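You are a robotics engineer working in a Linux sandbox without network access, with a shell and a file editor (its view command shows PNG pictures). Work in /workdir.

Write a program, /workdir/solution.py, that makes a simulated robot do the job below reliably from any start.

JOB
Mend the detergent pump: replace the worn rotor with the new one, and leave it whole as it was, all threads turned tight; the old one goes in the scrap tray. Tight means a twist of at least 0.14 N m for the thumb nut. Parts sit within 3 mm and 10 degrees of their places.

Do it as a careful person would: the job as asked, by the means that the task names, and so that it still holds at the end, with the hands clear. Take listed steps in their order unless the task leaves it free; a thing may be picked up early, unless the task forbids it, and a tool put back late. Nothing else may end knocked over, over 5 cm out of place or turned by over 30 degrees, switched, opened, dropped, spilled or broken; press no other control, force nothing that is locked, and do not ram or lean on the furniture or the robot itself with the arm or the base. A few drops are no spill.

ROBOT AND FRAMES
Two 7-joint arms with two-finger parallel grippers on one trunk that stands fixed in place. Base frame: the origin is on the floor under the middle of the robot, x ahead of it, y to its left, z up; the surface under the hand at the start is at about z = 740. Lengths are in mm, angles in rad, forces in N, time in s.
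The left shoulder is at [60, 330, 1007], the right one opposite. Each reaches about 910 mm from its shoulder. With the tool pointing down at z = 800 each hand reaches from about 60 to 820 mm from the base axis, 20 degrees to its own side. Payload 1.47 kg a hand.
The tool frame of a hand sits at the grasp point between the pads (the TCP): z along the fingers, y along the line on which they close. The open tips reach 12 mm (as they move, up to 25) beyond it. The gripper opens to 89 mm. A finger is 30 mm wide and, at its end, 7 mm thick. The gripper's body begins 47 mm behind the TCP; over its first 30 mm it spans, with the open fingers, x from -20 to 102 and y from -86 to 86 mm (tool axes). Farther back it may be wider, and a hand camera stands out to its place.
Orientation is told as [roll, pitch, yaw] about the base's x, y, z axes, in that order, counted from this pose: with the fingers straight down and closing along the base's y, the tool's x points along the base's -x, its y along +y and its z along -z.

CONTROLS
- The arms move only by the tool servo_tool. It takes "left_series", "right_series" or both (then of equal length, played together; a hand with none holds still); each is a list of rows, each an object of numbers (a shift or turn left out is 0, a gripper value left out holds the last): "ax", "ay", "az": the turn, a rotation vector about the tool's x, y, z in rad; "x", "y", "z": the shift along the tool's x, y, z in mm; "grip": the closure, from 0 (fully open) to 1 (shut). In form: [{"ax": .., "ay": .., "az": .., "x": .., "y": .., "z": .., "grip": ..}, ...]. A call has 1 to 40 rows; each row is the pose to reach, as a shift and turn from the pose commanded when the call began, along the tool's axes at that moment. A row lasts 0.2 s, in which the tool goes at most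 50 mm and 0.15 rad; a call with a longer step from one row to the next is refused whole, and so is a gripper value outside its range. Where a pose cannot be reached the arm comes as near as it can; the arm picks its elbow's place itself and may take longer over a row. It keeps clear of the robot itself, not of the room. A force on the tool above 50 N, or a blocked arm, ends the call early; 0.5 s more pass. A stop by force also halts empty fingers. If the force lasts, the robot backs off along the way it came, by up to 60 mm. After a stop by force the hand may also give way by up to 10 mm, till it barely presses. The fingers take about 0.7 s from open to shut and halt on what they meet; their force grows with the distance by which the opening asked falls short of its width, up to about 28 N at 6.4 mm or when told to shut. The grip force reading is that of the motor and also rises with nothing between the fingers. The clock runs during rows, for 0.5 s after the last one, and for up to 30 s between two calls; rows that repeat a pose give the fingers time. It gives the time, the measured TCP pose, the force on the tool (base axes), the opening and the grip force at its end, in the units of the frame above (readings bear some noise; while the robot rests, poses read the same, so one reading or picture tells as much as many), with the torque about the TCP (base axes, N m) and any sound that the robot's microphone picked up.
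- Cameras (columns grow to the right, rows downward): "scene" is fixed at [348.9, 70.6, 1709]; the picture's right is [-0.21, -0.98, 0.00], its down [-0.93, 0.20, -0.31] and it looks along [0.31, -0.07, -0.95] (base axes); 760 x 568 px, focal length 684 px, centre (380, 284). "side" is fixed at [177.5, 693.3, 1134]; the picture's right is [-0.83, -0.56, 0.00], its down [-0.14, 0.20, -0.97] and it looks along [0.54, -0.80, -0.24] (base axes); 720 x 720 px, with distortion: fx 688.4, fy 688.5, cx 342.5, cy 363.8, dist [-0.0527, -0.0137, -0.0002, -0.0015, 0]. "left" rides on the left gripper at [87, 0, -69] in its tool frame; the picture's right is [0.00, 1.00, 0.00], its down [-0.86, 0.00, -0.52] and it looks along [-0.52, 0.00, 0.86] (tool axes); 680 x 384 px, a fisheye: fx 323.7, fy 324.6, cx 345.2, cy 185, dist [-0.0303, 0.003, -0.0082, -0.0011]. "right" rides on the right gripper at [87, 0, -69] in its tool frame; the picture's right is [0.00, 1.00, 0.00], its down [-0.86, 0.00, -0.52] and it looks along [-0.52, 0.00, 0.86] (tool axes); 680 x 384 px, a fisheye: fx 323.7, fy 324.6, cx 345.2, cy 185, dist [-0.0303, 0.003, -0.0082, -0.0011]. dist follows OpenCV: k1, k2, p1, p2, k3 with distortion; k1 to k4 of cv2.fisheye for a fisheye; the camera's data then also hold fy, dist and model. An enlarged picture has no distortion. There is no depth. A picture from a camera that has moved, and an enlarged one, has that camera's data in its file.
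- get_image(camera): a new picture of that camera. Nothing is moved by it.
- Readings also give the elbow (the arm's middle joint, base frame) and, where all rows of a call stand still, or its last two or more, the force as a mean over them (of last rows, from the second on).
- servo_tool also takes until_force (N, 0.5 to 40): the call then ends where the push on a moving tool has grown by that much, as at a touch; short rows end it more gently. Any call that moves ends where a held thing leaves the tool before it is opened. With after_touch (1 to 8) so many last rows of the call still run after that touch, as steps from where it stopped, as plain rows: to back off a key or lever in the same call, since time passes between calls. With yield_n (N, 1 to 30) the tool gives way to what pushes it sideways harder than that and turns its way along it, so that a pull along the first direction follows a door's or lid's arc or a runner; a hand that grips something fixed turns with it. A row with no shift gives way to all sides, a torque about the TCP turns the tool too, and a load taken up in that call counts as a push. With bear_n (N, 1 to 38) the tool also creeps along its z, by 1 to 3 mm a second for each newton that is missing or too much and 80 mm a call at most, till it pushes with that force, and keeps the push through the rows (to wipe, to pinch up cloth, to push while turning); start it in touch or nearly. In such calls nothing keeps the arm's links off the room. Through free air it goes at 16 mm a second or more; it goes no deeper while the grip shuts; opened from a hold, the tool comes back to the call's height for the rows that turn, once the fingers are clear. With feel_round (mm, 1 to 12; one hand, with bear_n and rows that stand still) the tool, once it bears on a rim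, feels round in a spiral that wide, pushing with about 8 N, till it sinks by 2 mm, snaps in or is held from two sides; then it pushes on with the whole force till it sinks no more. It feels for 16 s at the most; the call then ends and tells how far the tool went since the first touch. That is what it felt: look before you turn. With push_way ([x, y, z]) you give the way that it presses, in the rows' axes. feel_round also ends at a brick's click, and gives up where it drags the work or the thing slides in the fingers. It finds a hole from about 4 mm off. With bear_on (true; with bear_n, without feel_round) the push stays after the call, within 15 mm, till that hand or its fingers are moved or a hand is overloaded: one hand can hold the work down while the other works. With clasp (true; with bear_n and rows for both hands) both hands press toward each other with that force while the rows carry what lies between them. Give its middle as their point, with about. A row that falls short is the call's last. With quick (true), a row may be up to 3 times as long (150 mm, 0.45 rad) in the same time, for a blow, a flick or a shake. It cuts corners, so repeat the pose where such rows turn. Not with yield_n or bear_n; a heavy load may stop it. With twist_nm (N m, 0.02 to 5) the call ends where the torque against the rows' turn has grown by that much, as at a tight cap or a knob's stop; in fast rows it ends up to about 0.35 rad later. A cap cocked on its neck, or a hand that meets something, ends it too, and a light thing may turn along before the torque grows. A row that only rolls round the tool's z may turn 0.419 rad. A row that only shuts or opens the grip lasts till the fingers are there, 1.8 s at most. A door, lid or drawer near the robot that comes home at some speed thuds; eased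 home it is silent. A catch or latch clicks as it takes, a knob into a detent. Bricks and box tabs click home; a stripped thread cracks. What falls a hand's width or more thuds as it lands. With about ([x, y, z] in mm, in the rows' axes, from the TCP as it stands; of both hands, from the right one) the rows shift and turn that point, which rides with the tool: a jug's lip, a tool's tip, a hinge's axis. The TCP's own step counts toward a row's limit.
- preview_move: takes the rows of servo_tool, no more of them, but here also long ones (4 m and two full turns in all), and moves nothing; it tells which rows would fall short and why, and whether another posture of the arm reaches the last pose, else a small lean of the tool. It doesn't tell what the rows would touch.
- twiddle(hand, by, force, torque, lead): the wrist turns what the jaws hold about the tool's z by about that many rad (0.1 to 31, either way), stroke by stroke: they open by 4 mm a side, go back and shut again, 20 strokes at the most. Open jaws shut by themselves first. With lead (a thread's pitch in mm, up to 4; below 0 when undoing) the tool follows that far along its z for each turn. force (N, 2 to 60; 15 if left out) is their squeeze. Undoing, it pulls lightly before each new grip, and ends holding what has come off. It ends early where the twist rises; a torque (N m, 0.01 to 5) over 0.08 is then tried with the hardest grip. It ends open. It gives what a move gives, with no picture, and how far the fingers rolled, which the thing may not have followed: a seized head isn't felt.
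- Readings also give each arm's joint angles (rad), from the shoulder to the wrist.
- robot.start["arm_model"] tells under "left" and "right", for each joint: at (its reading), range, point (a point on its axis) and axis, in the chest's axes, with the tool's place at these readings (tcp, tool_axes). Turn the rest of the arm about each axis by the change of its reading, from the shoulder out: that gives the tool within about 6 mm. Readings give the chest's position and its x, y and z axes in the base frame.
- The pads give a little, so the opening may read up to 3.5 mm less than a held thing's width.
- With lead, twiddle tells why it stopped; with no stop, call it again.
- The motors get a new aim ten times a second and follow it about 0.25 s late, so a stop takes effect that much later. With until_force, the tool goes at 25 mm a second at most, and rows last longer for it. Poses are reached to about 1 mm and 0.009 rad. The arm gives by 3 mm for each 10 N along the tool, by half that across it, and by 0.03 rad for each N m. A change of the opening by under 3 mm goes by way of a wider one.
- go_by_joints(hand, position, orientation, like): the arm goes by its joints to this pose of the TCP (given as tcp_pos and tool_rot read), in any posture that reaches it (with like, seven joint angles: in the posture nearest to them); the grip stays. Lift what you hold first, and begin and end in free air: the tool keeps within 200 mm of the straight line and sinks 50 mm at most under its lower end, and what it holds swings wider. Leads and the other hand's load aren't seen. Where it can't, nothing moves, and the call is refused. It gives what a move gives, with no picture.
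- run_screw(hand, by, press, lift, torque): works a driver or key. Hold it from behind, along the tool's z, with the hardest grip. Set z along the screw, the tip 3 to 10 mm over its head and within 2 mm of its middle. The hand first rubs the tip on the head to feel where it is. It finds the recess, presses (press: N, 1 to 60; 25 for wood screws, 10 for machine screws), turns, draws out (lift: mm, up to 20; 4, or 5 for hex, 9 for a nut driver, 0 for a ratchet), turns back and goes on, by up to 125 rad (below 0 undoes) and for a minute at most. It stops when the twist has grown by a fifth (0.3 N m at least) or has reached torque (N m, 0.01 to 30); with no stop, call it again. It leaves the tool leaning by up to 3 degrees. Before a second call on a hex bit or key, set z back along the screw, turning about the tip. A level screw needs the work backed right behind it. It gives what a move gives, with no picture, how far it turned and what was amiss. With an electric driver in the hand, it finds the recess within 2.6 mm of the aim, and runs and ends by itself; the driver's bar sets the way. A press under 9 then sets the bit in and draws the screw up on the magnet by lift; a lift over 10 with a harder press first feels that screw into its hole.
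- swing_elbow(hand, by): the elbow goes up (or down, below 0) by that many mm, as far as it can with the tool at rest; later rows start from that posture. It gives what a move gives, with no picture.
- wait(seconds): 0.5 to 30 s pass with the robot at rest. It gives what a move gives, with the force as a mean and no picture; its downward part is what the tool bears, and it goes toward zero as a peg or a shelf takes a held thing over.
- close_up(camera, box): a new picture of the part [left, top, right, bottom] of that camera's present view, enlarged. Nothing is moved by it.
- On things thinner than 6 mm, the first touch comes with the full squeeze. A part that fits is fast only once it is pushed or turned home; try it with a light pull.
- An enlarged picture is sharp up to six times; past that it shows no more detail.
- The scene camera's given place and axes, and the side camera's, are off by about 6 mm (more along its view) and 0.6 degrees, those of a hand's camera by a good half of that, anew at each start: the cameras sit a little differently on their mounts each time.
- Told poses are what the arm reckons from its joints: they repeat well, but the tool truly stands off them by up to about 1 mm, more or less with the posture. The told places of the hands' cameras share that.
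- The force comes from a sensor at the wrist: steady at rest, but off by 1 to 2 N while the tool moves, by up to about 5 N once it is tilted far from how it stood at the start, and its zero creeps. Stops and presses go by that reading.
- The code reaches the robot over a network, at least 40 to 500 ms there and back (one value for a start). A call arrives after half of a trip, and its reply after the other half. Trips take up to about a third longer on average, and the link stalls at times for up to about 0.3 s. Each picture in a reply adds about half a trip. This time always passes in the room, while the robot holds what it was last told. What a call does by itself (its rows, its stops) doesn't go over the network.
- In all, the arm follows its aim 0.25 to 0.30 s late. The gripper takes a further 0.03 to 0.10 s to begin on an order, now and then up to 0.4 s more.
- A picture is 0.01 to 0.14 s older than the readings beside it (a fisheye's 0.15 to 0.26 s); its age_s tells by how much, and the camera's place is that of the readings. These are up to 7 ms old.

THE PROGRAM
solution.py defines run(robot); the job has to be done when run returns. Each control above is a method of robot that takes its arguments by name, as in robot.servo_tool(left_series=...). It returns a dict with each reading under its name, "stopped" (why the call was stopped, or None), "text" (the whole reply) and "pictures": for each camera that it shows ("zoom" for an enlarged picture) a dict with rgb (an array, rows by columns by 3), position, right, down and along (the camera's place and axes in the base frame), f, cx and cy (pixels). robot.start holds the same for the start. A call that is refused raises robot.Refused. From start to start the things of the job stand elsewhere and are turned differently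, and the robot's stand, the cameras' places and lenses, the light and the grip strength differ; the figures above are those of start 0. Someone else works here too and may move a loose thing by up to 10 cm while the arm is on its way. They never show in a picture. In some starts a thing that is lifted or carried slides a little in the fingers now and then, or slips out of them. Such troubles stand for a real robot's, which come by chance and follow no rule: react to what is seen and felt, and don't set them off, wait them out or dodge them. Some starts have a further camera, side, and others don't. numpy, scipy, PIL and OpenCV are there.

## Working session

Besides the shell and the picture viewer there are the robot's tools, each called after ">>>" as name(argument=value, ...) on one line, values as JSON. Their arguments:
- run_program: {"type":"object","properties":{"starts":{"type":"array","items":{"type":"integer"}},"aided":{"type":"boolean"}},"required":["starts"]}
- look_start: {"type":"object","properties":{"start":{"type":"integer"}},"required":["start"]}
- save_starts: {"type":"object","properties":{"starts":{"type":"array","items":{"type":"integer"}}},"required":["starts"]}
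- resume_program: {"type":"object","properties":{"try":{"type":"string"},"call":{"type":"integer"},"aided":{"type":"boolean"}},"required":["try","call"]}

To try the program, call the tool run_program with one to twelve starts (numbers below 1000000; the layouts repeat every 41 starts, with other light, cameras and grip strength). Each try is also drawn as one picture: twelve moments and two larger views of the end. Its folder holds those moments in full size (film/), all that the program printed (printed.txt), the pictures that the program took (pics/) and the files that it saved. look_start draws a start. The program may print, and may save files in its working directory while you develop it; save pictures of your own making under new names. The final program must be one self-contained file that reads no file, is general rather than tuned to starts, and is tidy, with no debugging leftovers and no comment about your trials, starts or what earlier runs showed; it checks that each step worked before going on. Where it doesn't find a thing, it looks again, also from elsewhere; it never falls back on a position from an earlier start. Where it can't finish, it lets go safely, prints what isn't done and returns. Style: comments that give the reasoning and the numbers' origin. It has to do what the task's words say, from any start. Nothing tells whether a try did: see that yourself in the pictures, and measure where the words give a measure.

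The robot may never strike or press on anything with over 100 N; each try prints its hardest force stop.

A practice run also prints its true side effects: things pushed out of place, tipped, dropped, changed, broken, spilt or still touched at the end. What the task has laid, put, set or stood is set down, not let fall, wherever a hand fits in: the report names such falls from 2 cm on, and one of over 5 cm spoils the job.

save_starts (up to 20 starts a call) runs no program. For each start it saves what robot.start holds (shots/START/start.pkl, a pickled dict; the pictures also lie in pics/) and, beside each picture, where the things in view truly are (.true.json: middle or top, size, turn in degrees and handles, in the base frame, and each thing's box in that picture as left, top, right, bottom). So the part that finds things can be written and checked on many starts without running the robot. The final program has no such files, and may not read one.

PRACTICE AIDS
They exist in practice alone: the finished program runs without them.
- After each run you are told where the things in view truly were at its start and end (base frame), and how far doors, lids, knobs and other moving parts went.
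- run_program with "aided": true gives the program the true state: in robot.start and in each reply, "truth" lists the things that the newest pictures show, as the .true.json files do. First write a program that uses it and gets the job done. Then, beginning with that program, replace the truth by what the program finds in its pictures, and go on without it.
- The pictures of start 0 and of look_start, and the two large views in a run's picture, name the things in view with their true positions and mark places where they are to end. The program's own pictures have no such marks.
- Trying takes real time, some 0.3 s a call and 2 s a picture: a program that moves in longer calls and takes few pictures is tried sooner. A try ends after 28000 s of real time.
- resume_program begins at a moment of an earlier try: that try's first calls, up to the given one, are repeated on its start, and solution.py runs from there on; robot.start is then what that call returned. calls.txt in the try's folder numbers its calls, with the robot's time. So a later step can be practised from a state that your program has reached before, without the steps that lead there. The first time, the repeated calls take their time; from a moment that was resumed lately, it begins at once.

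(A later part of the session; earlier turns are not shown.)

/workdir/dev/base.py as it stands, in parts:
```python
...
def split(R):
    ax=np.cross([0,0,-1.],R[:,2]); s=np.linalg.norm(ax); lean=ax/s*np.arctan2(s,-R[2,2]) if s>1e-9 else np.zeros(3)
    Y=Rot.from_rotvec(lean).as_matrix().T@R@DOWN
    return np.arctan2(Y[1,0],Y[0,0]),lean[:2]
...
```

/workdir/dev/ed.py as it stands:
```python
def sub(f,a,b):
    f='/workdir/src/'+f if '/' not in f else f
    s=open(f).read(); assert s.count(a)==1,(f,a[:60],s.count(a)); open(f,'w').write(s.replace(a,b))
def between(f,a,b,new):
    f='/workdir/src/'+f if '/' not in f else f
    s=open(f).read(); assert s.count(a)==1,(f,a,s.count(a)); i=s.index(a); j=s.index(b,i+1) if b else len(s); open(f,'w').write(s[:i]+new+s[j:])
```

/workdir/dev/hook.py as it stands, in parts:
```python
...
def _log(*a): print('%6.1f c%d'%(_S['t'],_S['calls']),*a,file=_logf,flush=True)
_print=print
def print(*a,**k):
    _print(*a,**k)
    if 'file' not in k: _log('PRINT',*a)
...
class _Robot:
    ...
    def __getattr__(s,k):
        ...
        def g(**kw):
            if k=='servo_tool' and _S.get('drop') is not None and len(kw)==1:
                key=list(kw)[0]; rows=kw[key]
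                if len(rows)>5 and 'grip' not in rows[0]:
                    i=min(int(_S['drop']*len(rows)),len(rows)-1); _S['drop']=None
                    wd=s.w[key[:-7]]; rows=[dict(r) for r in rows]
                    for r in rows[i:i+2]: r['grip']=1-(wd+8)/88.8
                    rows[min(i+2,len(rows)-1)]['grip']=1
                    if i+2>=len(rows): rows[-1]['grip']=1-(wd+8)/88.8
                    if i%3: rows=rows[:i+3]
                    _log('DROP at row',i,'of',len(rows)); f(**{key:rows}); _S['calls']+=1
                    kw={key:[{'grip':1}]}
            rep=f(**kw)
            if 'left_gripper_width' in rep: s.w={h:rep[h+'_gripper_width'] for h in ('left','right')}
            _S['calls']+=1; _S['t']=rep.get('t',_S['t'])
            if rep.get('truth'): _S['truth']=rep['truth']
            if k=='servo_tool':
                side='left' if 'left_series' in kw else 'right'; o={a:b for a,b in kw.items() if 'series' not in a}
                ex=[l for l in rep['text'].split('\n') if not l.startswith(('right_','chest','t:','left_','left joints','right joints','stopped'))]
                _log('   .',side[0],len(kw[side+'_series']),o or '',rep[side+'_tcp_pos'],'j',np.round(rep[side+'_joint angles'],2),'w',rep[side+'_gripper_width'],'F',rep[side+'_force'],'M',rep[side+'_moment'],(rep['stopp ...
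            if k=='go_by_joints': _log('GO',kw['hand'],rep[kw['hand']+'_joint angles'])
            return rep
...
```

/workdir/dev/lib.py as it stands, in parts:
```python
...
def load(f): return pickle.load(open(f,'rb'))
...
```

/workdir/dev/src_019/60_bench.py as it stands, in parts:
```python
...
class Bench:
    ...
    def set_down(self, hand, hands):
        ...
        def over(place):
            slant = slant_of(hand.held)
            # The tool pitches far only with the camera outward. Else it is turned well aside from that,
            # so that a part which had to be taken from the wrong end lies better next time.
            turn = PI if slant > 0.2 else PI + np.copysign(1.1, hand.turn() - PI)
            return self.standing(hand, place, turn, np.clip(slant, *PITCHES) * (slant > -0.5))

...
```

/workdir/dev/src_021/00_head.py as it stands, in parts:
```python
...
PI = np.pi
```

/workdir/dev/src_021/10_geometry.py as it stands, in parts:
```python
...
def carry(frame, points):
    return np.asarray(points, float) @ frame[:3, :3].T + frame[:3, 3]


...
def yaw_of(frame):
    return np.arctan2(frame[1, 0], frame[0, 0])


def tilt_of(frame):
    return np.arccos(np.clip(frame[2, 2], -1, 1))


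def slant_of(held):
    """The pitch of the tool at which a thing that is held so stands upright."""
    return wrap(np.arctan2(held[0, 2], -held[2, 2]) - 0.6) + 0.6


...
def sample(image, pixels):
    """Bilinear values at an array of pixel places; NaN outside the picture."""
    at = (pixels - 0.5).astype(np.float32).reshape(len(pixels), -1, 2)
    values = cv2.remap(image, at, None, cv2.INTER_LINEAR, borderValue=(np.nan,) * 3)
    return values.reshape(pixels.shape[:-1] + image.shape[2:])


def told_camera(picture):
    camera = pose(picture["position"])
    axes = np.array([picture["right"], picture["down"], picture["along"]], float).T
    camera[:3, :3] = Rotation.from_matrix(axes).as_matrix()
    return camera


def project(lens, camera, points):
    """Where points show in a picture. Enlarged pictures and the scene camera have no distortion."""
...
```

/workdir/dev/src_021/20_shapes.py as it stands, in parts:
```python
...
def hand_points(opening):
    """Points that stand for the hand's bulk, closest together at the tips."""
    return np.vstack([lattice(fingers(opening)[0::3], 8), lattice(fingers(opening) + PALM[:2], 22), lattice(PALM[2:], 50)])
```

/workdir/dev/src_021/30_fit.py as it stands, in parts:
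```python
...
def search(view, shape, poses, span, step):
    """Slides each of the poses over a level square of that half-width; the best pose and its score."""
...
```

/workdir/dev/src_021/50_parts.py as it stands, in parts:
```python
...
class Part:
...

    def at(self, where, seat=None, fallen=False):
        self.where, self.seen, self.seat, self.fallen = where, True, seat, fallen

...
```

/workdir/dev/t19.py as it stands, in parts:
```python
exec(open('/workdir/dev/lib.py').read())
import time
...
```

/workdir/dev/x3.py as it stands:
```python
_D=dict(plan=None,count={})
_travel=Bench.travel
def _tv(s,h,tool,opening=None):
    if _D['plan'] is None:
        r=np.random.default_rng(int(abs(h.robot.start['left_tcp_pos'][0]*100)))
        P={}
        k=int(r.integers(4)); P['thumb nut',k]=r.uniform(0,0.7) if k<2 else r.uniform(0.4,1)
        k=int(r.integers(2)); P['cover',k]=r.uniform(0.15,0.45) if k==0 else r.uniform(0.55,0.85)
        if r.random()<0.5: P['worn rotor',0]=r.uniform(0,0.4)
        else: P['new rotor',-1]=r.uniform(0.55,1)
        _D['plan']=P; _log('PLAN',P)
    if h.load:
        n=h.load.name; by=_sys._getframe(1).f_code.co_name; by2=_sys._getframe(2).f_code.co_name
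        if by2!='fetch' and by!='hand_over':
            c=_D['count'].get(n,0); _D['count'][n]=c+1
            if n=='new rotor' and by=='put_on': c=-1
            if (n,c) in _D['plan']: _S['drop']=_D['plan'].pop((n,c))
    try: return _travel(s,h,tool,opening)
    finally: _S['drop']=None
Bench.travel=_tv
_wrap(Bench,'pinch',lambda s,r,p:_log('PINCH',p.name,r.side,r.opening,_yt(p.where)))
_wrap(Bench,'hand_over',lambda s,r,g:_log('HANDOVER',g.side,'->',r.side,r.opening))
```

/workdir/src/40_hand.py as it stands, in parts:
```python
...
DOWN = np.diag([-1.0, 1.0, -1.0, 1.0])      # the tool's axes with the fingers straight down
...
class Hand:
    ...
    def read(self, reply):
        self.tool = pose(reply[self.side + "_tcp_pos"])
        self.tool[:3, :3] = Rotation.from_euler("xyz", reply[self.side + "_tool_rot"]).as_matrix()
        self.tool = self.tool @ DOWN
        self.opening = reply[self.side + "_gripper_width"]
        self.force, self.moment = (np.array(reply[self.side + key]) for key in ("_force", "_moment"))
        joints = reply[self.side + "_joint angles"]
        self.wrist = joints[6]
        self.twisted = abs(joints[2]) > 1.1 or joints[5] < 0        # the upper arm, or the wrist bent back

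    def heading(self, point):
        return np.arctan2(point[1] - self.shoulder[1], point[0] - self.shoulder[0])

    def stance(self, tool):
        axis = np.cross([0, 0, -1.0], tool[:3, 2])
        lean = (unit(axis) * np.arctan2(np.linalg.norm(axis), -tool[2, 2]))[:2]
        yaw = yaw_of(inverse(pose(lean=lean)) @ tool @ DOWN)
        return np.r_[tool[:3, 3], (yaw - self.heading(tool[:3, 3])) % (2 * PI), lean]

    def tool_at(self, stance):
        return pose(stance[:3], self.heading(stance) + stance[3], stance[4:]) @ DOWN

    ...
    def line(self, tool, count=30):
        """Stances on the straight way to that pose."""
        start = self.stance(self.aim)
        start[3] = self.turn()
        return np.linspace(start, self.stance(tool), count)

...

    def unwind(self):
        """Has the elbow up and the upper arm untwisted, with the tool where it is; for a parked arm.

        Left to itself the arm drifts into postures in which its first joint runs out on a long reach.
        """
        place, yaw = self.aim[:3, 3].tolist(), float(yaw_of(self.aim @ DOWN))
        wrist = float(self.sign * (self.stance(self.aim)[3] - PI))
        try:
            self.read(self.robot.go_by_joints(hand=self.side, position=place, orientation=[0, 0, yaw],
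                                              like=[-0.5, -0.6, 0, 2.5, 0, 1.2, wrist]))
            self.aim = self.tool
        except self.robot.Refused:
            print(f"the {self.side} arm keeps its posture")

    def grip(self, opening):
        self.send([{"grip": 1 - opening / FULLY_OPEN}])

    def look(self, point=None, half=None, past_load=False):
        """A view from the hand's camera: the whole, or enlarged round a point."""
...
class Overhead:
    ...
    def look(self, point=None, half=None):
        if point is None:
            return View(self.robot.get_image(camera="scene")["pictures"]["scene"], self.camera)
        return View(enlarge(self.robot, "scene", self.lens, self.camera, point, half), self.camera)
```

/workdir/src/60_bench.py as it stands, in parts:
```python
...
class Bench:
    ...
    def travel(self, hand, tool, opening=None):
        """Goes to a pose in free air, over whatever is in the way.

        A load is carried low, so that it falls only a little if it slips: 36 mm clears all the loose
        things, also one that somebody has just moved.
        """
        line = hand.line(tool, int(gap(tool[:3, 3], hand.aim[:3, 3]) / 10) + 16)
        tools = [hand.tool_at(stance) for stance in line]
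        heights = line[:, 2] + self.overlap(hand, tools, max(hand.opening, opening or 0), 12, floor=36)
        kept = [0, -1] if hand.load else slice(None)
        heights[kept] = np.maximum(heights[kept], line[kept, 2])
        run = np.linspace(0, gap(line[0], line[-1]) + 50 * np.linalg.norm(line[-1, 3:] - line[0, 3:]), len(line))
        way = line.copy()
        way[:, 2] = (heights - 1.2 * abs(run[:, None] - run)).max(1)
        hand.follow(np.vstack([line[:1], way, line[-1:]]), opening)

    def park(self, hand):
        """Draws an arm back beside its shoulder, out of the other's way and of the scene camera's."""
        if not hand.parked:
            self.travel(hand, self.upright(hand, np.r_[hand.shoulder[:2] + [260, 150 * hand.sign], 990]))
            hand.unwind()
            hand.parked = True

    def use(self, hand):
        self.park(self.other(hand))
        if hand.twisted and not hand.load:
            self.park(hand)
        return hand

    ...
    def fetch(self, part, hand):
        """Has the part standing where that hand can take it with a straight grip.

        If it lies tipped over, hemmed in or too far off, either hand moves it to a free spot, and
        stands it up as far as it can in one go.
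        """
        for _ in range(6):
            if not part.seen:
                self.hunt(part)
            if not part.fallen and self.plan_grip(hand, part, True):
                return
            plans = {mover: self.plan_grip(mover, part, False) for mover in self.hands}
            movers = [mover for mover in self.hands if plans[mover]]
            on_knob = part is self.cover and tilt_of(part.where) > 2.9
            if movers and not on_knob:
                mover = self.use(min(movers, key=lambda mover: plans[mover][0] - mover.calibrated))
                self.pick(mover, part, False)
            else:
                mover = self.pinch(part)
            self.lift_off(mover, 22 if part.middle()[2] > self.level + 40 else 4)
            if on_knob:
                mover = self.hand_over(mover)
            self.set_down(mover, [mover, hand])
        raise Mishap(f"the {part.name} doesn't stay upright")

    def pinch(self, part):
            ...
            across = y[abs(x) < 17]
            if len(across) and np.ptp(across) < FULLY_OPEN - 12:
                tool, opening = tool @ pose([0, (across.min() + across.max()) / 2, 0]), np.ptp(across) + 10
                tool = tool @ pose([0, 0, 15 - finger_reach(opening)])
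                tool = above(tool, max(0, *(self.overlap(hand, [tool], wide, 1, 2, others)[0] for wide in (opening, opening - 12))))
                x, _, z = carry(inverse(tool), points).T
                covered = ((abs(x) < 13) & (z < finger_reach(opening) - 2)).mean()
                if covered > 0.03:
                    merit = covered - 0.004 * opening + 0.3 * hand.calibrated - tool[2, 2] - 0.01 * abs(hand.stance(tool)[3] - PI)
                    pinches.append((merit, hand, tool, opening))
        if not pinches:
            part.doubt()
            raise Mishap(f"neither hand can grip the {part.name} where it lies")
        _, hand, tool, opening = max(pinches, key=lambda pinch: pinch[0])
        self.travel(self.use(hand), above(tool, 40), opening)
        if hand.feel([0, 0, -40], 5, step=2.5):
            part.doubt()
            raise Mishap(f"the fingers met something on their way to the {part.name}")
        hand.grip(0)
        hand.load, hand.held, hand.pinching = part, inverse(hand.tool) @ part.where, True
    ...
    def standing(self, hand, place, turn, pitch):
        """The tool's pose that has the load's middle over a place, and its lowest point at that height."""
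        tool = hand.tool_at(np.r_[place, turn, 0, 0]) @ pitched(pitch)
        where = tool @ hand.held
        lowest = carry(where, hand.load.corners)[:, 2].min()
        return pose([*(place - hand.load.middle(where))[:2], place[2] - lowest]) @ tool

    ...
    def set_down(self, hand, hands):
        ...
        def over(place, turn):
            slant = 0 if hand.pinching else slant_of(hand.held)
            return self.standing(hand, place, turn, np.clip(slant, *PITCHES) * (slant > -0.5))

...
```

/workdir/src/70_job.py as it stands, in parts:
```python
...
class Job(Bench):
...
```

View /workdir/out/a.png

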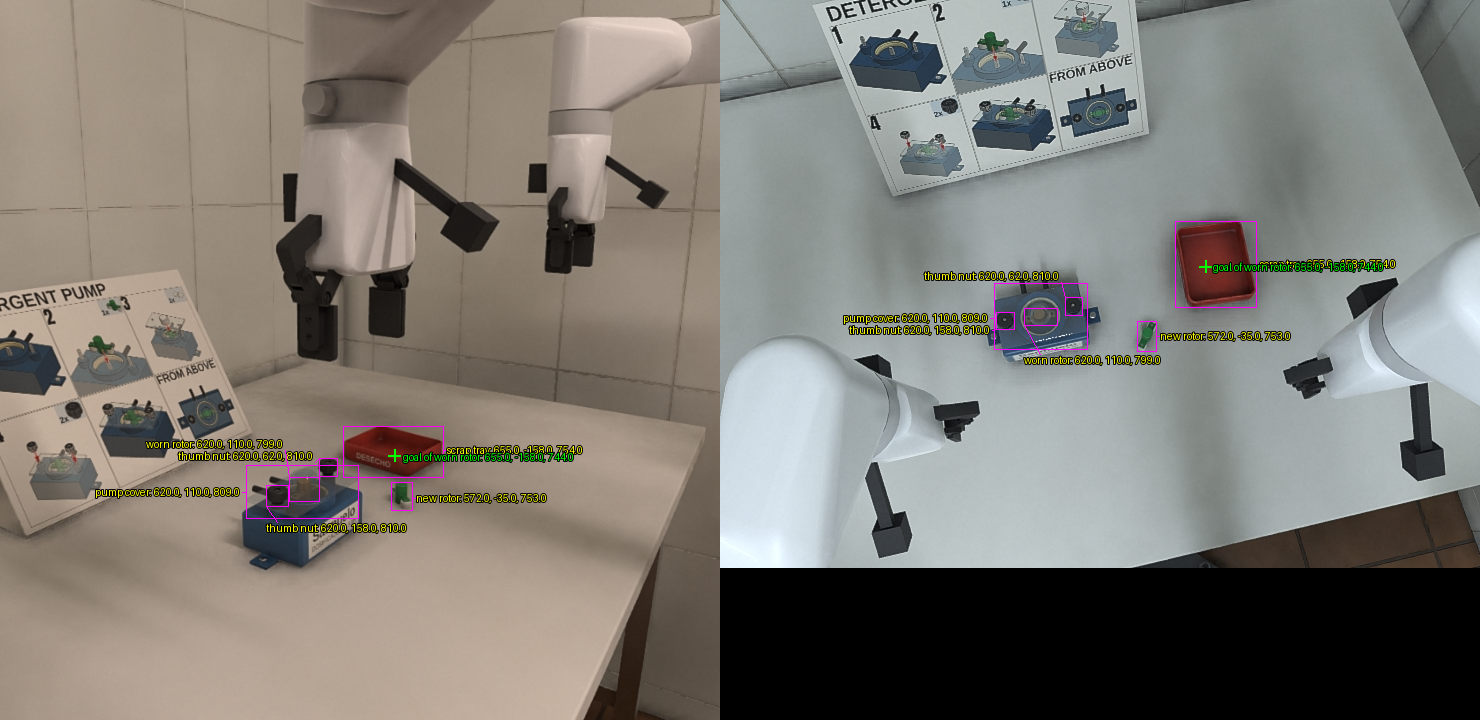

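```bash
cd /workdir && cat > dev/fk.py <<'E'
import pickle,glob,re,numpy as np
from scipy.spatial.transform import Rotation as R
np.set_printoptions(suppress=True,precision=0,linewidth=170)
M=pickle.load(open(sorted(glob.glob('/workdir/shots/*/start.pkl'))[0],'rb'))['arm_model']
def fk(side,q):
    m=M[side]; P=np.array(m['point']+[m['tcp']],float); A=np.array(m['axis'],float)
    for i in range(7):
        r=R.from_rotvec(A[i]*(q[i]-m['at'][i])); P[i+1:]=P[i]+r.apply(P[i+1:]-P[i])
        if i<6: A[i+1:]=r.apply(A[i+1:])
    return P+[0,0,1007],A
def rows(f):
    for l in open(f):
        m=re.search(r'c(\d+) +\. ([lr]) .* j \[([^\]]*)\]',l)
        if m: yield int(m[1]),{'l':'left','r':'right'}[m[2]],np.array(m[3].split(),float),l
if __name__=='__main__':
    for c,s,q,l in rows('/workdir/runs/025_start94/log.txt'):
        if 'blocked' in l or 124<c<132: P,A=fk(s,q); print(c,'blocked' in l,'elbow',P[3],'axis',(A[3]*100),'wrist',P[4],'tcp',P[7])
    out=[]
    for f in sorted(glob.glob('/workdir/runs/0[12]*/log.txt')):
        best=(1e9,)
        for c,s,q,l in rows(f):
            P,A=fk(s,q); d=np.hypot(P[3,0]-30,P[3,1])
            if d<best[0]: best=(round(d),f.split('/')[-2],c,s,P[3])
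        out.append(best)
    for b in sorted(out,key=lambda b:b[0])[:22]: print(*b)
E
python dev/fk.py; ls runs/025_start94/*.png runs/025_start94/
```

```text
125 False elbow [ 243. -162. 1170.] axis [-78.  32.  54.] wrist [ 270.  155. 1022.] tcp [301. 167. 766.]
126 False elbow [ 243. -164. 1173.] axis [-78.  31.  54.] wrist [ 271.  154. 1029.] tcp [304. 167. 773.]
127 False elbow [ 355. -362.  979.] axis [12. 24. 96.] wrist [484. -50. 883.] tcp [430. 183. 786.]
128 False elbow [ 354. -359.  972.] axis [14. 26. 96.] wrist [484. -50. 869.] tcp [433. 183. 769.]
129 False elbow [ 353. -359.  966.] axis [16. 25. 95.] wrist [485. -50. 862.] tcp [434. 183. 764.]
130 False elbow [ 353. -359.  966.] axis [16. 25. 95.] wrist [485. -50. 862.] tcp [434. 183. 764.]
131 False elbow [ 352. -377.  972.] axis [15. 24. 96.] wrist [498. -73. 873.] tcp [446. 159. 774.]
132 True elbow [ 253. -507. 1148.] axis [-16.  50.  85.] wrist [ 430. -233. 1018.] tcp [403. -39. 848.]
135 True elbow [ 239. -513. 1159.] axis [-21.  49.  84.] wrist [ 430. -240. 1046.] tcp [406. -47. 876.]
137 True elbow [ 231. -503. 1179.] axis [-25.  55.  80.] wrist [ 425. -237. 1057.] tcp [402. -48. 882.]
139 True elbow [ 205. -494. 1209.] axis [-31.  62.  72.] wrist [ 411. -240. 1080.] tcp [392. -60. 897.]
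141 True elbow [ 181. -502. 1218.] axis [-31.  64.  70.] wrist [ 403. -259. 1096.] tcp [391. -83. 907.]
143 True elbow [ 171. -493. 1229.] axis [-35.  66.  66.] wrist [ 395. -252. 1108.] tcp [382. -81. 915.]
145 True elbow [ 150. -488. 1243.] axis [-36.  71.  61.] wrist [ 390. -262. 1122.] tcp [381. -98. 922.]
147 True elbow [ 121. -486. 1253.] axis [-36.  75.  56.] wrist [ 378. -276. 1138.] tcp [ 374. -120.  932.]
149 True elbow [  98. -481. 1261.] axis [-35.  78.  52.] wrist [ 370. -286. 1153.] tcp [ 371. -139.  941.]
151 True elbow [  73. -480. 1264.] axis [-34.  81.  49.] wrist [ 359. -301. 1166.] tcp [ 366. -163.  948.]
153 True elbow [  54. -487. 1260.] axis [-33.  81.  49.] wrist [ 350. -317. 1178.] tcp [ 363. -187.  956.]
155 True elbow [  44. -479. 1264.] axis [-32.  83.  46.] wrist [ 347. -319. 1189.] tcp [ 361. -197.  961.]
157 True elbow [  29. -488. 1257.] axis [-31.  82.  48.] wrist [ 340. -336. 1199.] tcp [ 361. -218.  971.]
159 True elbow [  21. -476. 1263.] axis [-30.  85.  44.] wrist [ 337. -334. 1205.] tcp [ 356. -220.  974.]
36 021_start93 133 left [  23.   36. 1030.]
66 021_start90 224 left [  25.   66. 1140.]
74 018_start47 131 left [  69.   63. 1138.]
95 020_start89 129 left [  74.   84. 1174.]
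102 021_start94 320 left [ -48.   67. 1094.]
111 019_start17 368 left [ -30.   93. 1164.]
113 018_start16 157 left [ 105.   84. 1168.]
114 021_start91 395 right [ 126.  -62. 1117.]
115 025_start90 205 left [ -68.   61. 1020.]
118 025_start97 540 left [ 127.   66. 1128.]
126 018_start45 156 left [ 118.   90. 1174.]
137 018_start19 171 left [  86.  125. 1221.]
137 018_start44 174 left [  86.  125. 1221.]
138 018_start46 117 left [  82.  127. 1224.]
142 017_start5 106 left [  63.  138. 1235.]
143 018_start41 146 left [  30.  143. 1237.]
143 021_start83 258 right [ 148.  -80. 1143.]
144 017_start14 164 left [ 121.  112. 1201.]
144 017_start4 105 left [  61.  141. 1237.]
145 017_start13 105 left [  67.  140. 1236.]
146 017_start2 19 left [  59.  143. 1239.]
146 018_start43 19 left [  59.  144. 1239.]
runs/025_start94/film.png

runs/025_start94/:
calls.txt
e010.pkl
e011.pkl
film
film.png
log.txt
pics
printed.txt
solution.py
v001.pkl
v002.pkl
v003.pkl
v004.pkl
v005.pkl
v006.pkl
v007.pkl
v008.pkl
v009.pkl
```

```bash
cd /workdir && ls runs/025_start94/pics | head -12; python - <<'E'
import cv2,glob,numpy as np,json
d='/workdir/runs/025_start94/pics/'
fs=sorted(glob.glob(d+'00[0-9]_*.png'))
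print(fs)
ims=[cv2.imread(f) for f in fs[:6]]
for f in fs[:6]:
    j=json.load(open(f[:-3]+'json')); print(f[-14:],j.get('position'),j.get('along'))
ims=[cv2.copyMakeBorder(i,0,720-i.shape[0],0,760-i.shape[1],0) for i in ims]+[np.zeros((720,760,3),np.uint8)]*6
cv2.imwrite('/workdir/out/a.png',cv2.resize(np.vstack([np.hstack(ims[:3]),np.hstack(ims[3:6])]),None,fx=.7,fy=.7,interpolation=cv2.INTER_AREA))
E
```

```text
000_left.json
000_left.png
000_right.json
000_right.png
000_scene.json
000_scene.png
000_side.json
000_side.png
007_scene.json
007_scene.png
010_zoom.json
010_zoom.png
['/workdir/runs/025_start94/pics/000_left.png', '/workdir/runs/025_start94/pics/000_right.png', '/workdir/runs/025_start94/pics/000_scene.png', '/workdir/runs/025_start94/pics/000_side.png', '/workdir/runs/025_start94/pics/007_scene.png']
s/000_left.png [263.6, 301.9, 1180.3] [0.518, 0.0029, -0.8554]
/000_right.png [304.0, -41.9, 1135.2] [0.5167, 0.0025, -0.8562]
/000_scene.png [277.0, 55.1, 1705.9] [0.3442, 0.2331, -0.9095]
s/000_side.png [403.5, 1024.1, 1121.1] [0.2625, -0.9323, -0.249]
/007_scene.png [277.0, 55.1, 1705.9] [0.3442, 0.2331, -0.9095]
```

View /workdir/out/a.png

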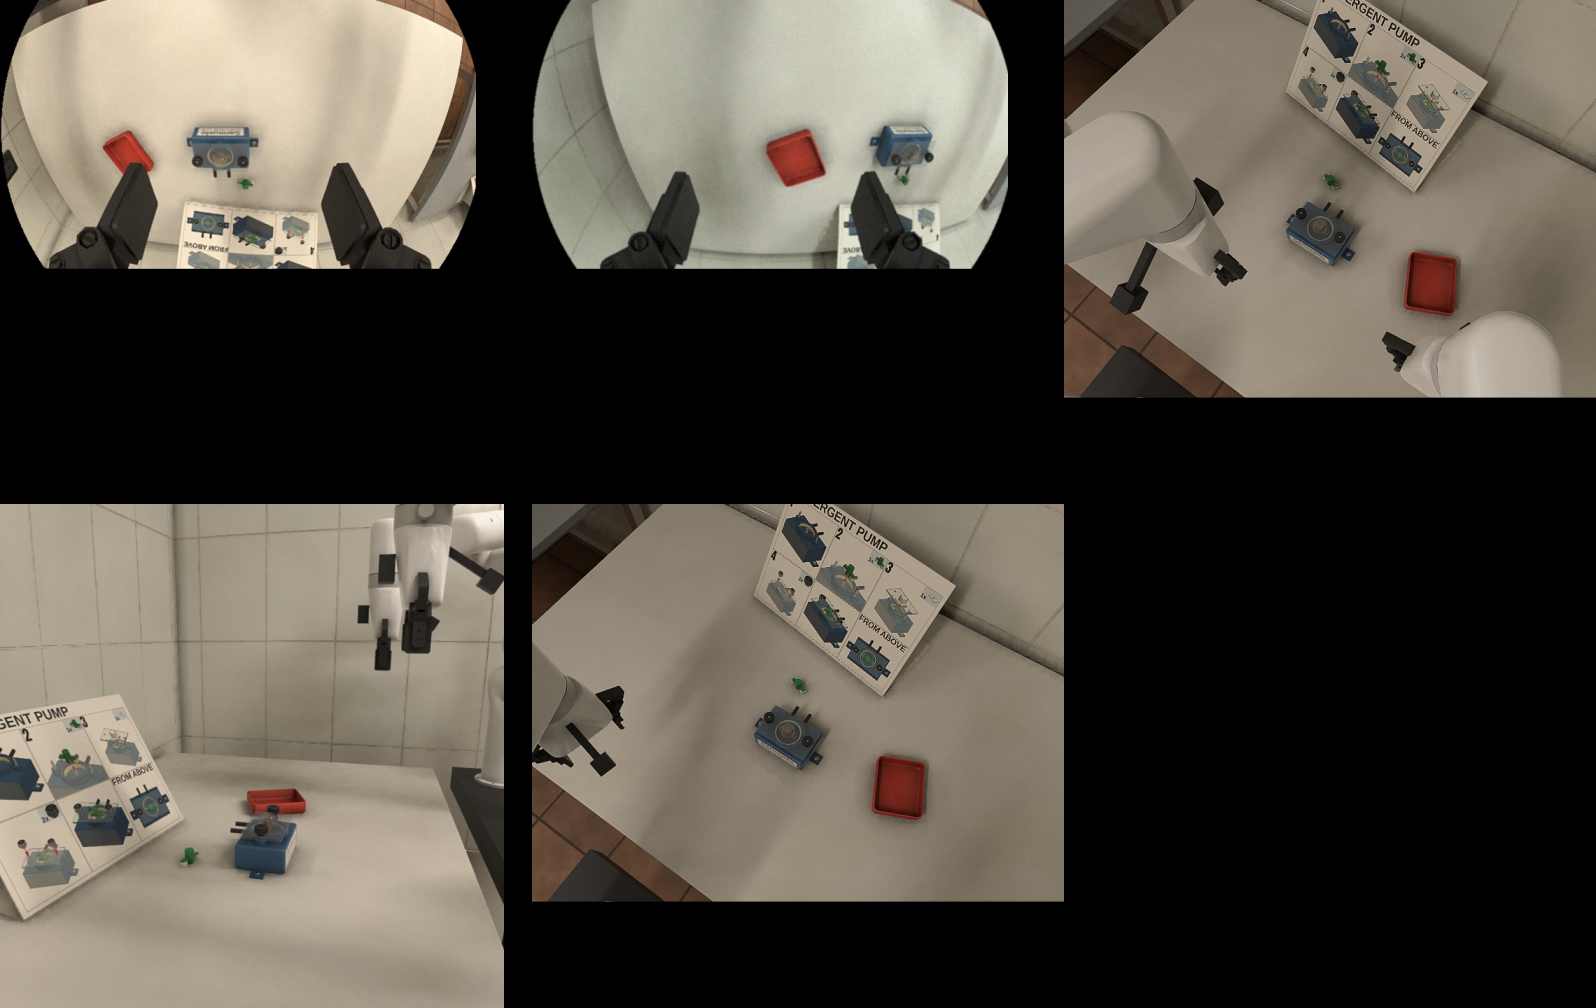

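```bash
cd /workdir && cat dev/lib.py | head -40; cat > dev/t22.py <<'E'
exec(open('/workdir/dev/lib.py').read())
import json
ims=[]
for s in (12,0,14):
    st=pickle.load(open('/workdir/shots/%d/start.pkl'%s,'rb'))
    p=st['pictures']['right']; cam=told_camera(p)
    g=np.stack(np.meshgrid(np.arange(1200,0,-3.),np.arange(300,-1000,-3.),[740],indexing='ij'),-1)[:,:,0]
    im=np.nan_to_num(sample(p['rgb'].astype(np.float32),project(p,cam,g)))[...,::-1].astype(np.uint8).copy()
    for y in range(-900,300,100): cv2.line(im,(int((300-y)/3),0),(int((300-y)/3),12),(0,0,255)); cv2.putText(im,str(y//100),(int((300-y)/3)-6,24),0,.35,(0,0,255))
    for x in range(100,1200,100): cv2.putText(im,str(x//100),(2,int((1200-x)/3)+4),0,.35,(0,0,255))
    ims.append(im)
cv2.imwrite('/workdir/out/a.png',np.hstack(ims))
E
ls shots | tr '\n' ' '; python dev/t22.py; for s in 0 1 2 3 4 5 6 7 8 9 10 11 12 13 14 15 16 17 18 19; do python - <<E
import json
try:
    t=json.load(open('/workdir/shots/$s/pics/000_scene.true.json'))
    t=t if isinstance(t,list) else t.get('things',t)
    print($s,[x['centre'][:2] for x in t if 'cover' in x['name']],end='; ')
except Exception as e: print($s,e)
E
done
```

```text
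import glob,pickle,os,sys
for f in sorted(glob.glob('/workdir/src/*.py')): exec(compile(open(f).read(),f,'exec'))
np.set_printoptions(suppress=True,precision=2,linewidth=150)
def load(f): return pickle.load(open(f,'rb'))
def tr(p,name):
    return [t for t in p['truth'] if t['name']==name and 'centre' in t]
def overlay(view,shape,where,up=1,match=0.5):
    im=np.ascontiguousarray(view.lens['rgb'][...,::-1]); im=cv2.resize(im,None,fx=up,fy=up,interpolation=cv2.INTER_CUBIC)
    e=Edges(view,shape,where)
    if not len(e.points): return im
    e.match(match); m=e.misfit(where)
    for p,c,d in zip(e.pixels,e.clear,m):
        cv2.circle(im,tuple(int((v*up-0.5)*16) for v in p),16,(0,255,0) if c and abs(d)<0.15 else (0,255,255) if c else (0,0,255),-1,cv2.LINE_AA,4)
    return im
def grid(ims,cols,out='/workdir/out/a.png',w=None):
    if w: ims=[cv2.resize(i,(w,int(i.shape[0]*w/i.shape[1])),interpolation=cv2.INTER_AREA) for i in ims]
    H=max(i.shape[0] for i in ims); W=max(i.shape[1] for i in ims)
    ims=[np.pad(i,((0,H-i.shape[0]),(0,W-i.shape[1]),(0,0))) for i in ims]
    while len(ims)%cols: ims.append(ims[0]*0)
    cv2.imwrite(out,np.vstack([np.hstack(ims[i:i+cols]) for i in range(0,len(ims),cols)]))
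from scipy.spatial import cKDTree
def tune(mk,D,free,items,spread,rounds=6,reach=(2,1.5,1,0.6,0.5,0.4),prior=3.0):
    """items: list of dict(view, where, hiders). Adjusts dims in D."""
    for it in range(rounds):
        rc=reach[min(it,len(reach)-1)]
        S=mk(D); SS=[mk({**D,k:D[k]+0.1}) for k in free]
        H=np.eye(len(free))/prior**2*0.01; g=np.zeros(len(free)); tot=[]
        for I in items:
            v=I['view']; hid=I.get('hiders',()); sp=np.array(I.get('spread',spread),float)
            w,q=fit([v],S,I['where'],sp,reach=rc); I['where']=w; I['q']=q
            e=Edges(v,S,w); wt0=e.match(rc); r=e.misfit(w); ok=e.clear
            def mis(S2,w2):
                e2=Edges(v,S2,w2,spacing=0.5)
                key=lambda px,n,t:np.c_[px,n*30,t*30]
                d,j=cKDTree(key(e2.pixels,e2.outward,e2.tints)).query(key(e.pixels,e.outward,e.tints))
                out=((e.found-e2.pixels[j])*e2.outward[j]).sum(1)/e.scale
                return out
            r0=mis(S,w); J=np.stack([np.clip((mis(S2,w)-r0)/0.1,-2,2) for S2 in SS],1)
            P=np.stack([(e.misfit(w@nudge(np.eye(6)[i]*sp[i]*1e-2))-r)/1e-2 for i in range(6) if sp[i]>0],1)
            wt=wt0/np.sqrt(1+((r)/max(0.35*rc,0.12))**2)
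0 1 10 11 12 13 14 15 16 17 18 19 2 3 4 5 6 7 8 9 0 [[620.0, 110.0]]; 1 [[670.0, 60.0]]; 2 [[670.0, 210.0]]; 3 [[620.0, 260.0]]; 4 [[620.0, 210.0]]; 5 [[570.0, 210.0]]; 6 [[570.0, 160.0]]; 7 [[570.0, 210.0]]; 8 [[570.0, 160.0]]; 9 [[620.0, 210.0]]; 10 [[570.0, 160.0]]; 11 [[670.0, 210.0]]; 12 [[570.0, 260.0]]; 13 [[620.0, 210.0]]; 14 [[620.0, 60.0]]; 15 [[670.0, 110.0]]; 16 [[620.0, 160.0]]; 17 [[570.0, 210.0]]; 18 [[570.0, 160.0]]; 19 [[620.0, 160.0]]; 
```

View /workdir/out/a.png

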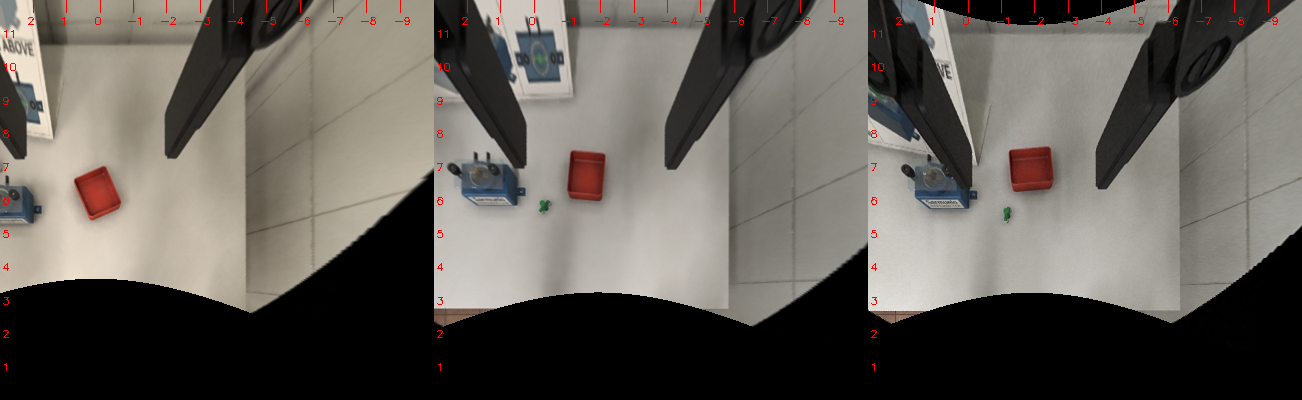

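```bash
cd /workdir && python - <<'E'
exec(open('dev/ed.py').read())
sub('40_hand.py','''        # the upper arm, or the wrist bent back
''','''        # the upper arm, or the wrist bent back
        (x, y, _), heading = reply[self.side + "_elbow"] - self.shoulder, self.heading(self.tool[:3, 3])
        self.splay = self.sign * (y * np.cos(heading) - x * np.sin(heading))        # of the elbow, outward
''')
between('40_hand.py','    def unwind(self):','    def grip(self','''    def raise_elbow(self):
        """Takes a splayed elbow up and in, with the tool at rest: a wall may stand close beside the robot."""
        if self.splay > 130:
            self.read(self.robot.swing_elbow(hand=self.side, by=300))

    def unwind(self):
        """Has the arm untwisted, with the tool where it is; for a parked arm.

        Left to itself the arm drifts into postures in which its first joint runs out on a long reach.
        """
        place, yaw = self.aim[:3, 3].tolist(), float(yaw_of(self.aim @ DOWN))
        try:
            self.read(self.robot.go_by_joints(hand=self.side, position=place, orientation=[0, 0, yaw],
                                              like=[0, -0.7, 0, 2.5, 0, 1.3, 0]))
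            self.aim = self.tool
        except self.robot.Refused:
            print(f"the {self.side} arm keeps its posture")

''')
between('60_bench.py','    def park(self, hand):','    def use(self','''    def park(self, hand):
        """Draws an arm back out of the other's way and of the scene camera's, within the robot's own width."""
        if not hand.parked:
            self.travel(hand, hand.tool_at(np.r_[hand.shoulder[:2] + [250, 30 * hand.sign], 1030, PI, 0, 0]))
            hand.unwind()
            hand.parked = True

''')
sub('60_bench.py','''        line = hand.line(tool, int(gap''','''        hand.raise_elbow()
        line = hand.line(tool, int(gap''')
sub('60_bench.py','''            on_knob = part is self.cover and tilt_of(part.where) > 2.9
            if movers and not on_knob:
''','''            if movers and not part.on_head():
''')
sub('60_bench.py','''            if on_knob:
''','''            if part is self.cover and tilt_of(part.where) > 2.9:
''')
sub('60_bench.py','''- 0.01 * abs(hand.stance(tool)[3] - PI)
''','''- 0.01 * abs(hand.stance(tool)[3] - PI)
                    # A rotor on its head is taken by the ends of its arms, to be tipped over about them.
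                    merit += 2 * part.on_head() * abs(tool[:3, 1] @ part.where[:3, 0]) * (part is not self.cover)
''')
sub('60_bench.py','''            slant = 0 if hand.pinching else slant_of(hand.held)
''','''            slant = slant_of(hand.held)
            if hand.pinching:
                slant = PI if hand.load.on_head() and hand.load is not self.cover else 0
''')
sub('60_bench.py','''        """The tool's pose that has the load's middle over a place, and its lowest point at that height."""''','''        """The tool's pose that has the load's middle over a place, and it or the tips at that height."""''')
sub('60_bench.py','''        lowest = carry(where, hand.load.corners)[:, 2].min()
''','''        lowest = min(carry(where, hand.load.corners)[:, 2].min(), carry(tool, hand_points(round(hand.opening)))[:, 2].min())
''')
sub('50_parts.py','''    def at(self, where''','''    def on_head(self):
        """Whether it lies so far over that the tool can't stand it up; a nut can be, in two goes."""
        return tilt_of(self.where) > 2 and not self.round

    def at(self, where''')
sub('/workdir/dev/hook.py','''            if k=='go_by_joints': _log(''','''            if k=='swing_elbow': _log('SWING',kw['hand'],rep[kw['hand']+'_joint angles'],rep[kw['hand']+'_elbow'],rep[kw['hand']+'_tcp_pos'],rep['stopped'])
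            if k=='go_by_joints': _log(''')
E
cat > dev/x4.py <<'E'
def run(robot):
    robot.start["pictures"]={k:robot.get_image(camera=k)["pictures"][k] for k in ("left","right","scene")}
    robot=_Robot(robot); j=Job(robot); h=j.hands[1]
    _print(h.splay,j.hands[0].splay,h.tool[:3,3])
    j.park(h); j.park(j.hands[0]); j.overhead.look()
E
dev/build.sh dev/x4.py
```

```text
1842 solution.py
```

>>> resume_program(try="025_start94", call=131, aided=true)

```text
start 94: the program ran to its end; ended at 310 s after 9 calls; force stops 0; side effects: none; picture: runs/026_start94/film.png
truly, at the start (base frame, mm): new rotor middle [696.0, 316.0, 753.0], turned 73.0 degrees; pump cover middle [570.0, 260.0, 809.0], turned -90.0 degrees; thumb nut middle [570.0, 308.0, 810.0], turned -90.0 degrees; thumb nut middle [570.0, 212.0, 810.0], turned -90.0 degrees; worn rotor middle [570.0, 260.0, 799.0], turned -90.0 degrees; scrap tray top [607.0, 8.0, 744.0], turned 23.0 degrees; scrap tray middle [607.0, 8.0, 754.0], turned 23.0 degrees
truly, at the end (base frame, mm): new rotor middle [696.0, 316.0, 753.0], turned 73.0 degrees; pump cover middle [570.0, 260.0, 809.0], turned -90.0 degrees; thumb nut middle [455.0, 308.0, 748.0], turned -123.0 degrees; thumb nut middle [426.0, 195.0, 748.0], turned -127.0 degrees; worn rotor middle [570.0, 260.0, 799.0], turned -90.0 degrees; scrap tray top [607.0, 8.0, 744.0], turned 23.0 degrees
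258.23355340273156 -0.998424492479046 [445.9 159.8 775.5]
```

```bash
cd /workdir && cut -c1-230 runs/026_start94/log.txt; ls runs/026_start94/pics | tail -3; python - <<'E'
import sys; sys.path.insert(0,'/workdir/dev')
from fk import *
import collections
# how splayed the elbows were before travels in the normal runs
for pat in ('019','025'):
  out=[]
  for f in sorted(glob.glob('/workdir/runs/%s*/log.txt'%pat)):
    mx={'left':(-999,),'right':(-999,)}
    for c,s,q,l in rows(f):
        P,A=fk(s,q); sg=1 if s=='left' else -1; e=P[3]-P[0]; t=P[7]-P[0]; h=np.arctan2(t[1],t[0]); sp=sg*(e[1]*np.cos(h)-e[0]*np.sin(h))
        if c>4 and sp>mx[s][0]: mx[s]=(round(sp),c,round(P[3,1]))
    print(f.split('/')[-2],mx)
E
```

```text
 295.9 c1 SWING right [0.401, 0.897, 0.239, 1.6, 1.168, 1.082, -2.384] [295.0, -216.9, 1150.0] [446.2, 159.9, 776.4] None
 301.3 c2    . r 23  [309.4, -359.6, 1031.0] j [-0.15 -0.81  0.03  2.52  0.01  1.43 -0.01] w 32.6 F [0.4, 0.1, 0.1] M [-0.01, 0.05, 0.0]  
 302.3 c3 GO right [-0.129, -0.803, 0.009, 2.515, 0.0, 1.428, 0.0]
 307.9 c4    . l 24  [310.2, 360.5, 1029.6] j [ 0.26 -0.83 -0.26  2.51 -0.19  1.46  0.22] w 69.9 F [-0.2, -0.4, 1.0] M [0.06, -0.03, -0.01]  
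 309.2 c5 GO left [-0.063, -0.801, -0.04, 2.513, -0.031, 1.431, 0.035]
167_scene.png
174_scene.json
174_scene.png
019_start16 {'left': (180, 205, 466), 'right': (-999,)}
019_start17 {'left': (250, 353, 507), 'right': (81, 324, -341)}
019_start18 {'left': (190, 188, 479), 'right': (-999,)}
019_start19 {'left': (182, 19, 443), 'right': (180, 159, -442)}
019_start49 {'left': (227, 19, 496), 'right': (-999,)}
019_start50 {'left': (245, 160, 522), 'right': (-999,)}
019_start51 {'left': (152, 19, 411), 'right': (-999,)}
019_start52 {'left': (240, 153, 514), 'right': (-999,)}
019_start53 {'left': (201, 19, 468), 'right': (-999,)}
019_start54 {'left': (233, 149, 504), 'right': (-999,)}
019_start55 {'left': (229, 103, 501), 'right': (-999,)}
019_start56 {'left': (181, 19, 443), 'right': (167, 158, -427)}
025_start100 {'left': (127, 189, 413), 'right': (-999,)}
025_start90 {'left': (224, 359, 493), 'right': (-999,)}
025_start92 {'left': (109, 19, 368), 'right': (-999,)}
025_start93 {'left': (285, 148, 576), 'right': (-999,)}
025_start94 {'left': (264, 112, 562), 'right': (260, 133, -507)}
025_start95 {'left': (165, 96, 428), 'right': (-999,)}
025_start96 {'left': (272, 777, 563), 'right': (97, 416, -355)}
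025_start97 {'left': (195, 1616, 459), 'right': (237, 1390, -395)}
025_start98 {'left': (157, 267, 442), 'right': (-999,)}
025_start99 {'left': (205, 19, 471), 'right': (-999,)}
```

View /workdir/runs/026_start94/pics/174_scene.png

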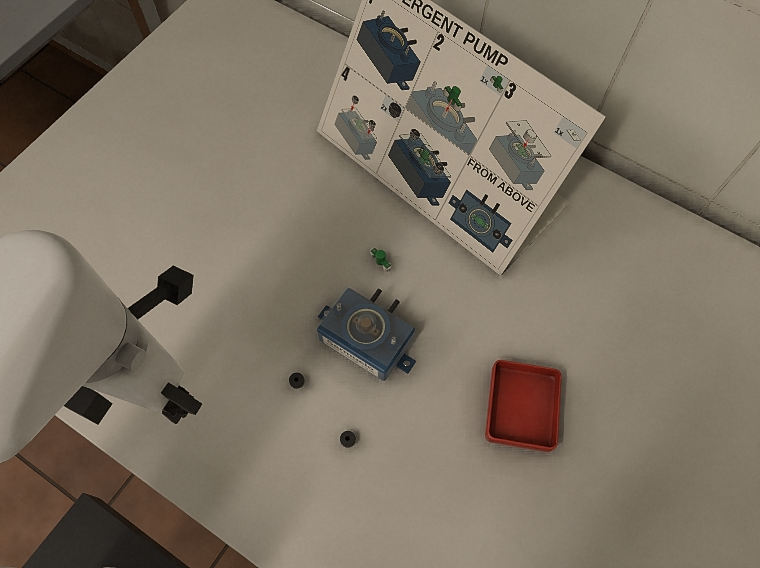

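```bash
cd /workdir && python - <<'E'
exec(open('dev/ed.py').read())
between('60_bench.py','    def park(self, hand):','            hand.unwind()','''    def park(self, hand):
        """Draws an arm back, out of the other's way and of the scene camera's.

        A wall runs close along the right side, so that arm stays within the robot's own width.
        """
        if not hand.parked:
            place = hand.shoulder[:2] + [250, 150 if hand.side == "left" else -30]
            self.travel(hand, hand.tool_at(np.r_[place, 1020, PI, 0, 0]))
''')
sub('40_hand.py','with the tool at rest: a wall may stand close beside the robot.','with the tool at rest, so that it stays off the wall.')
E
dev/build.sh dev/x3.py
```

```text
1863 solution.py
```

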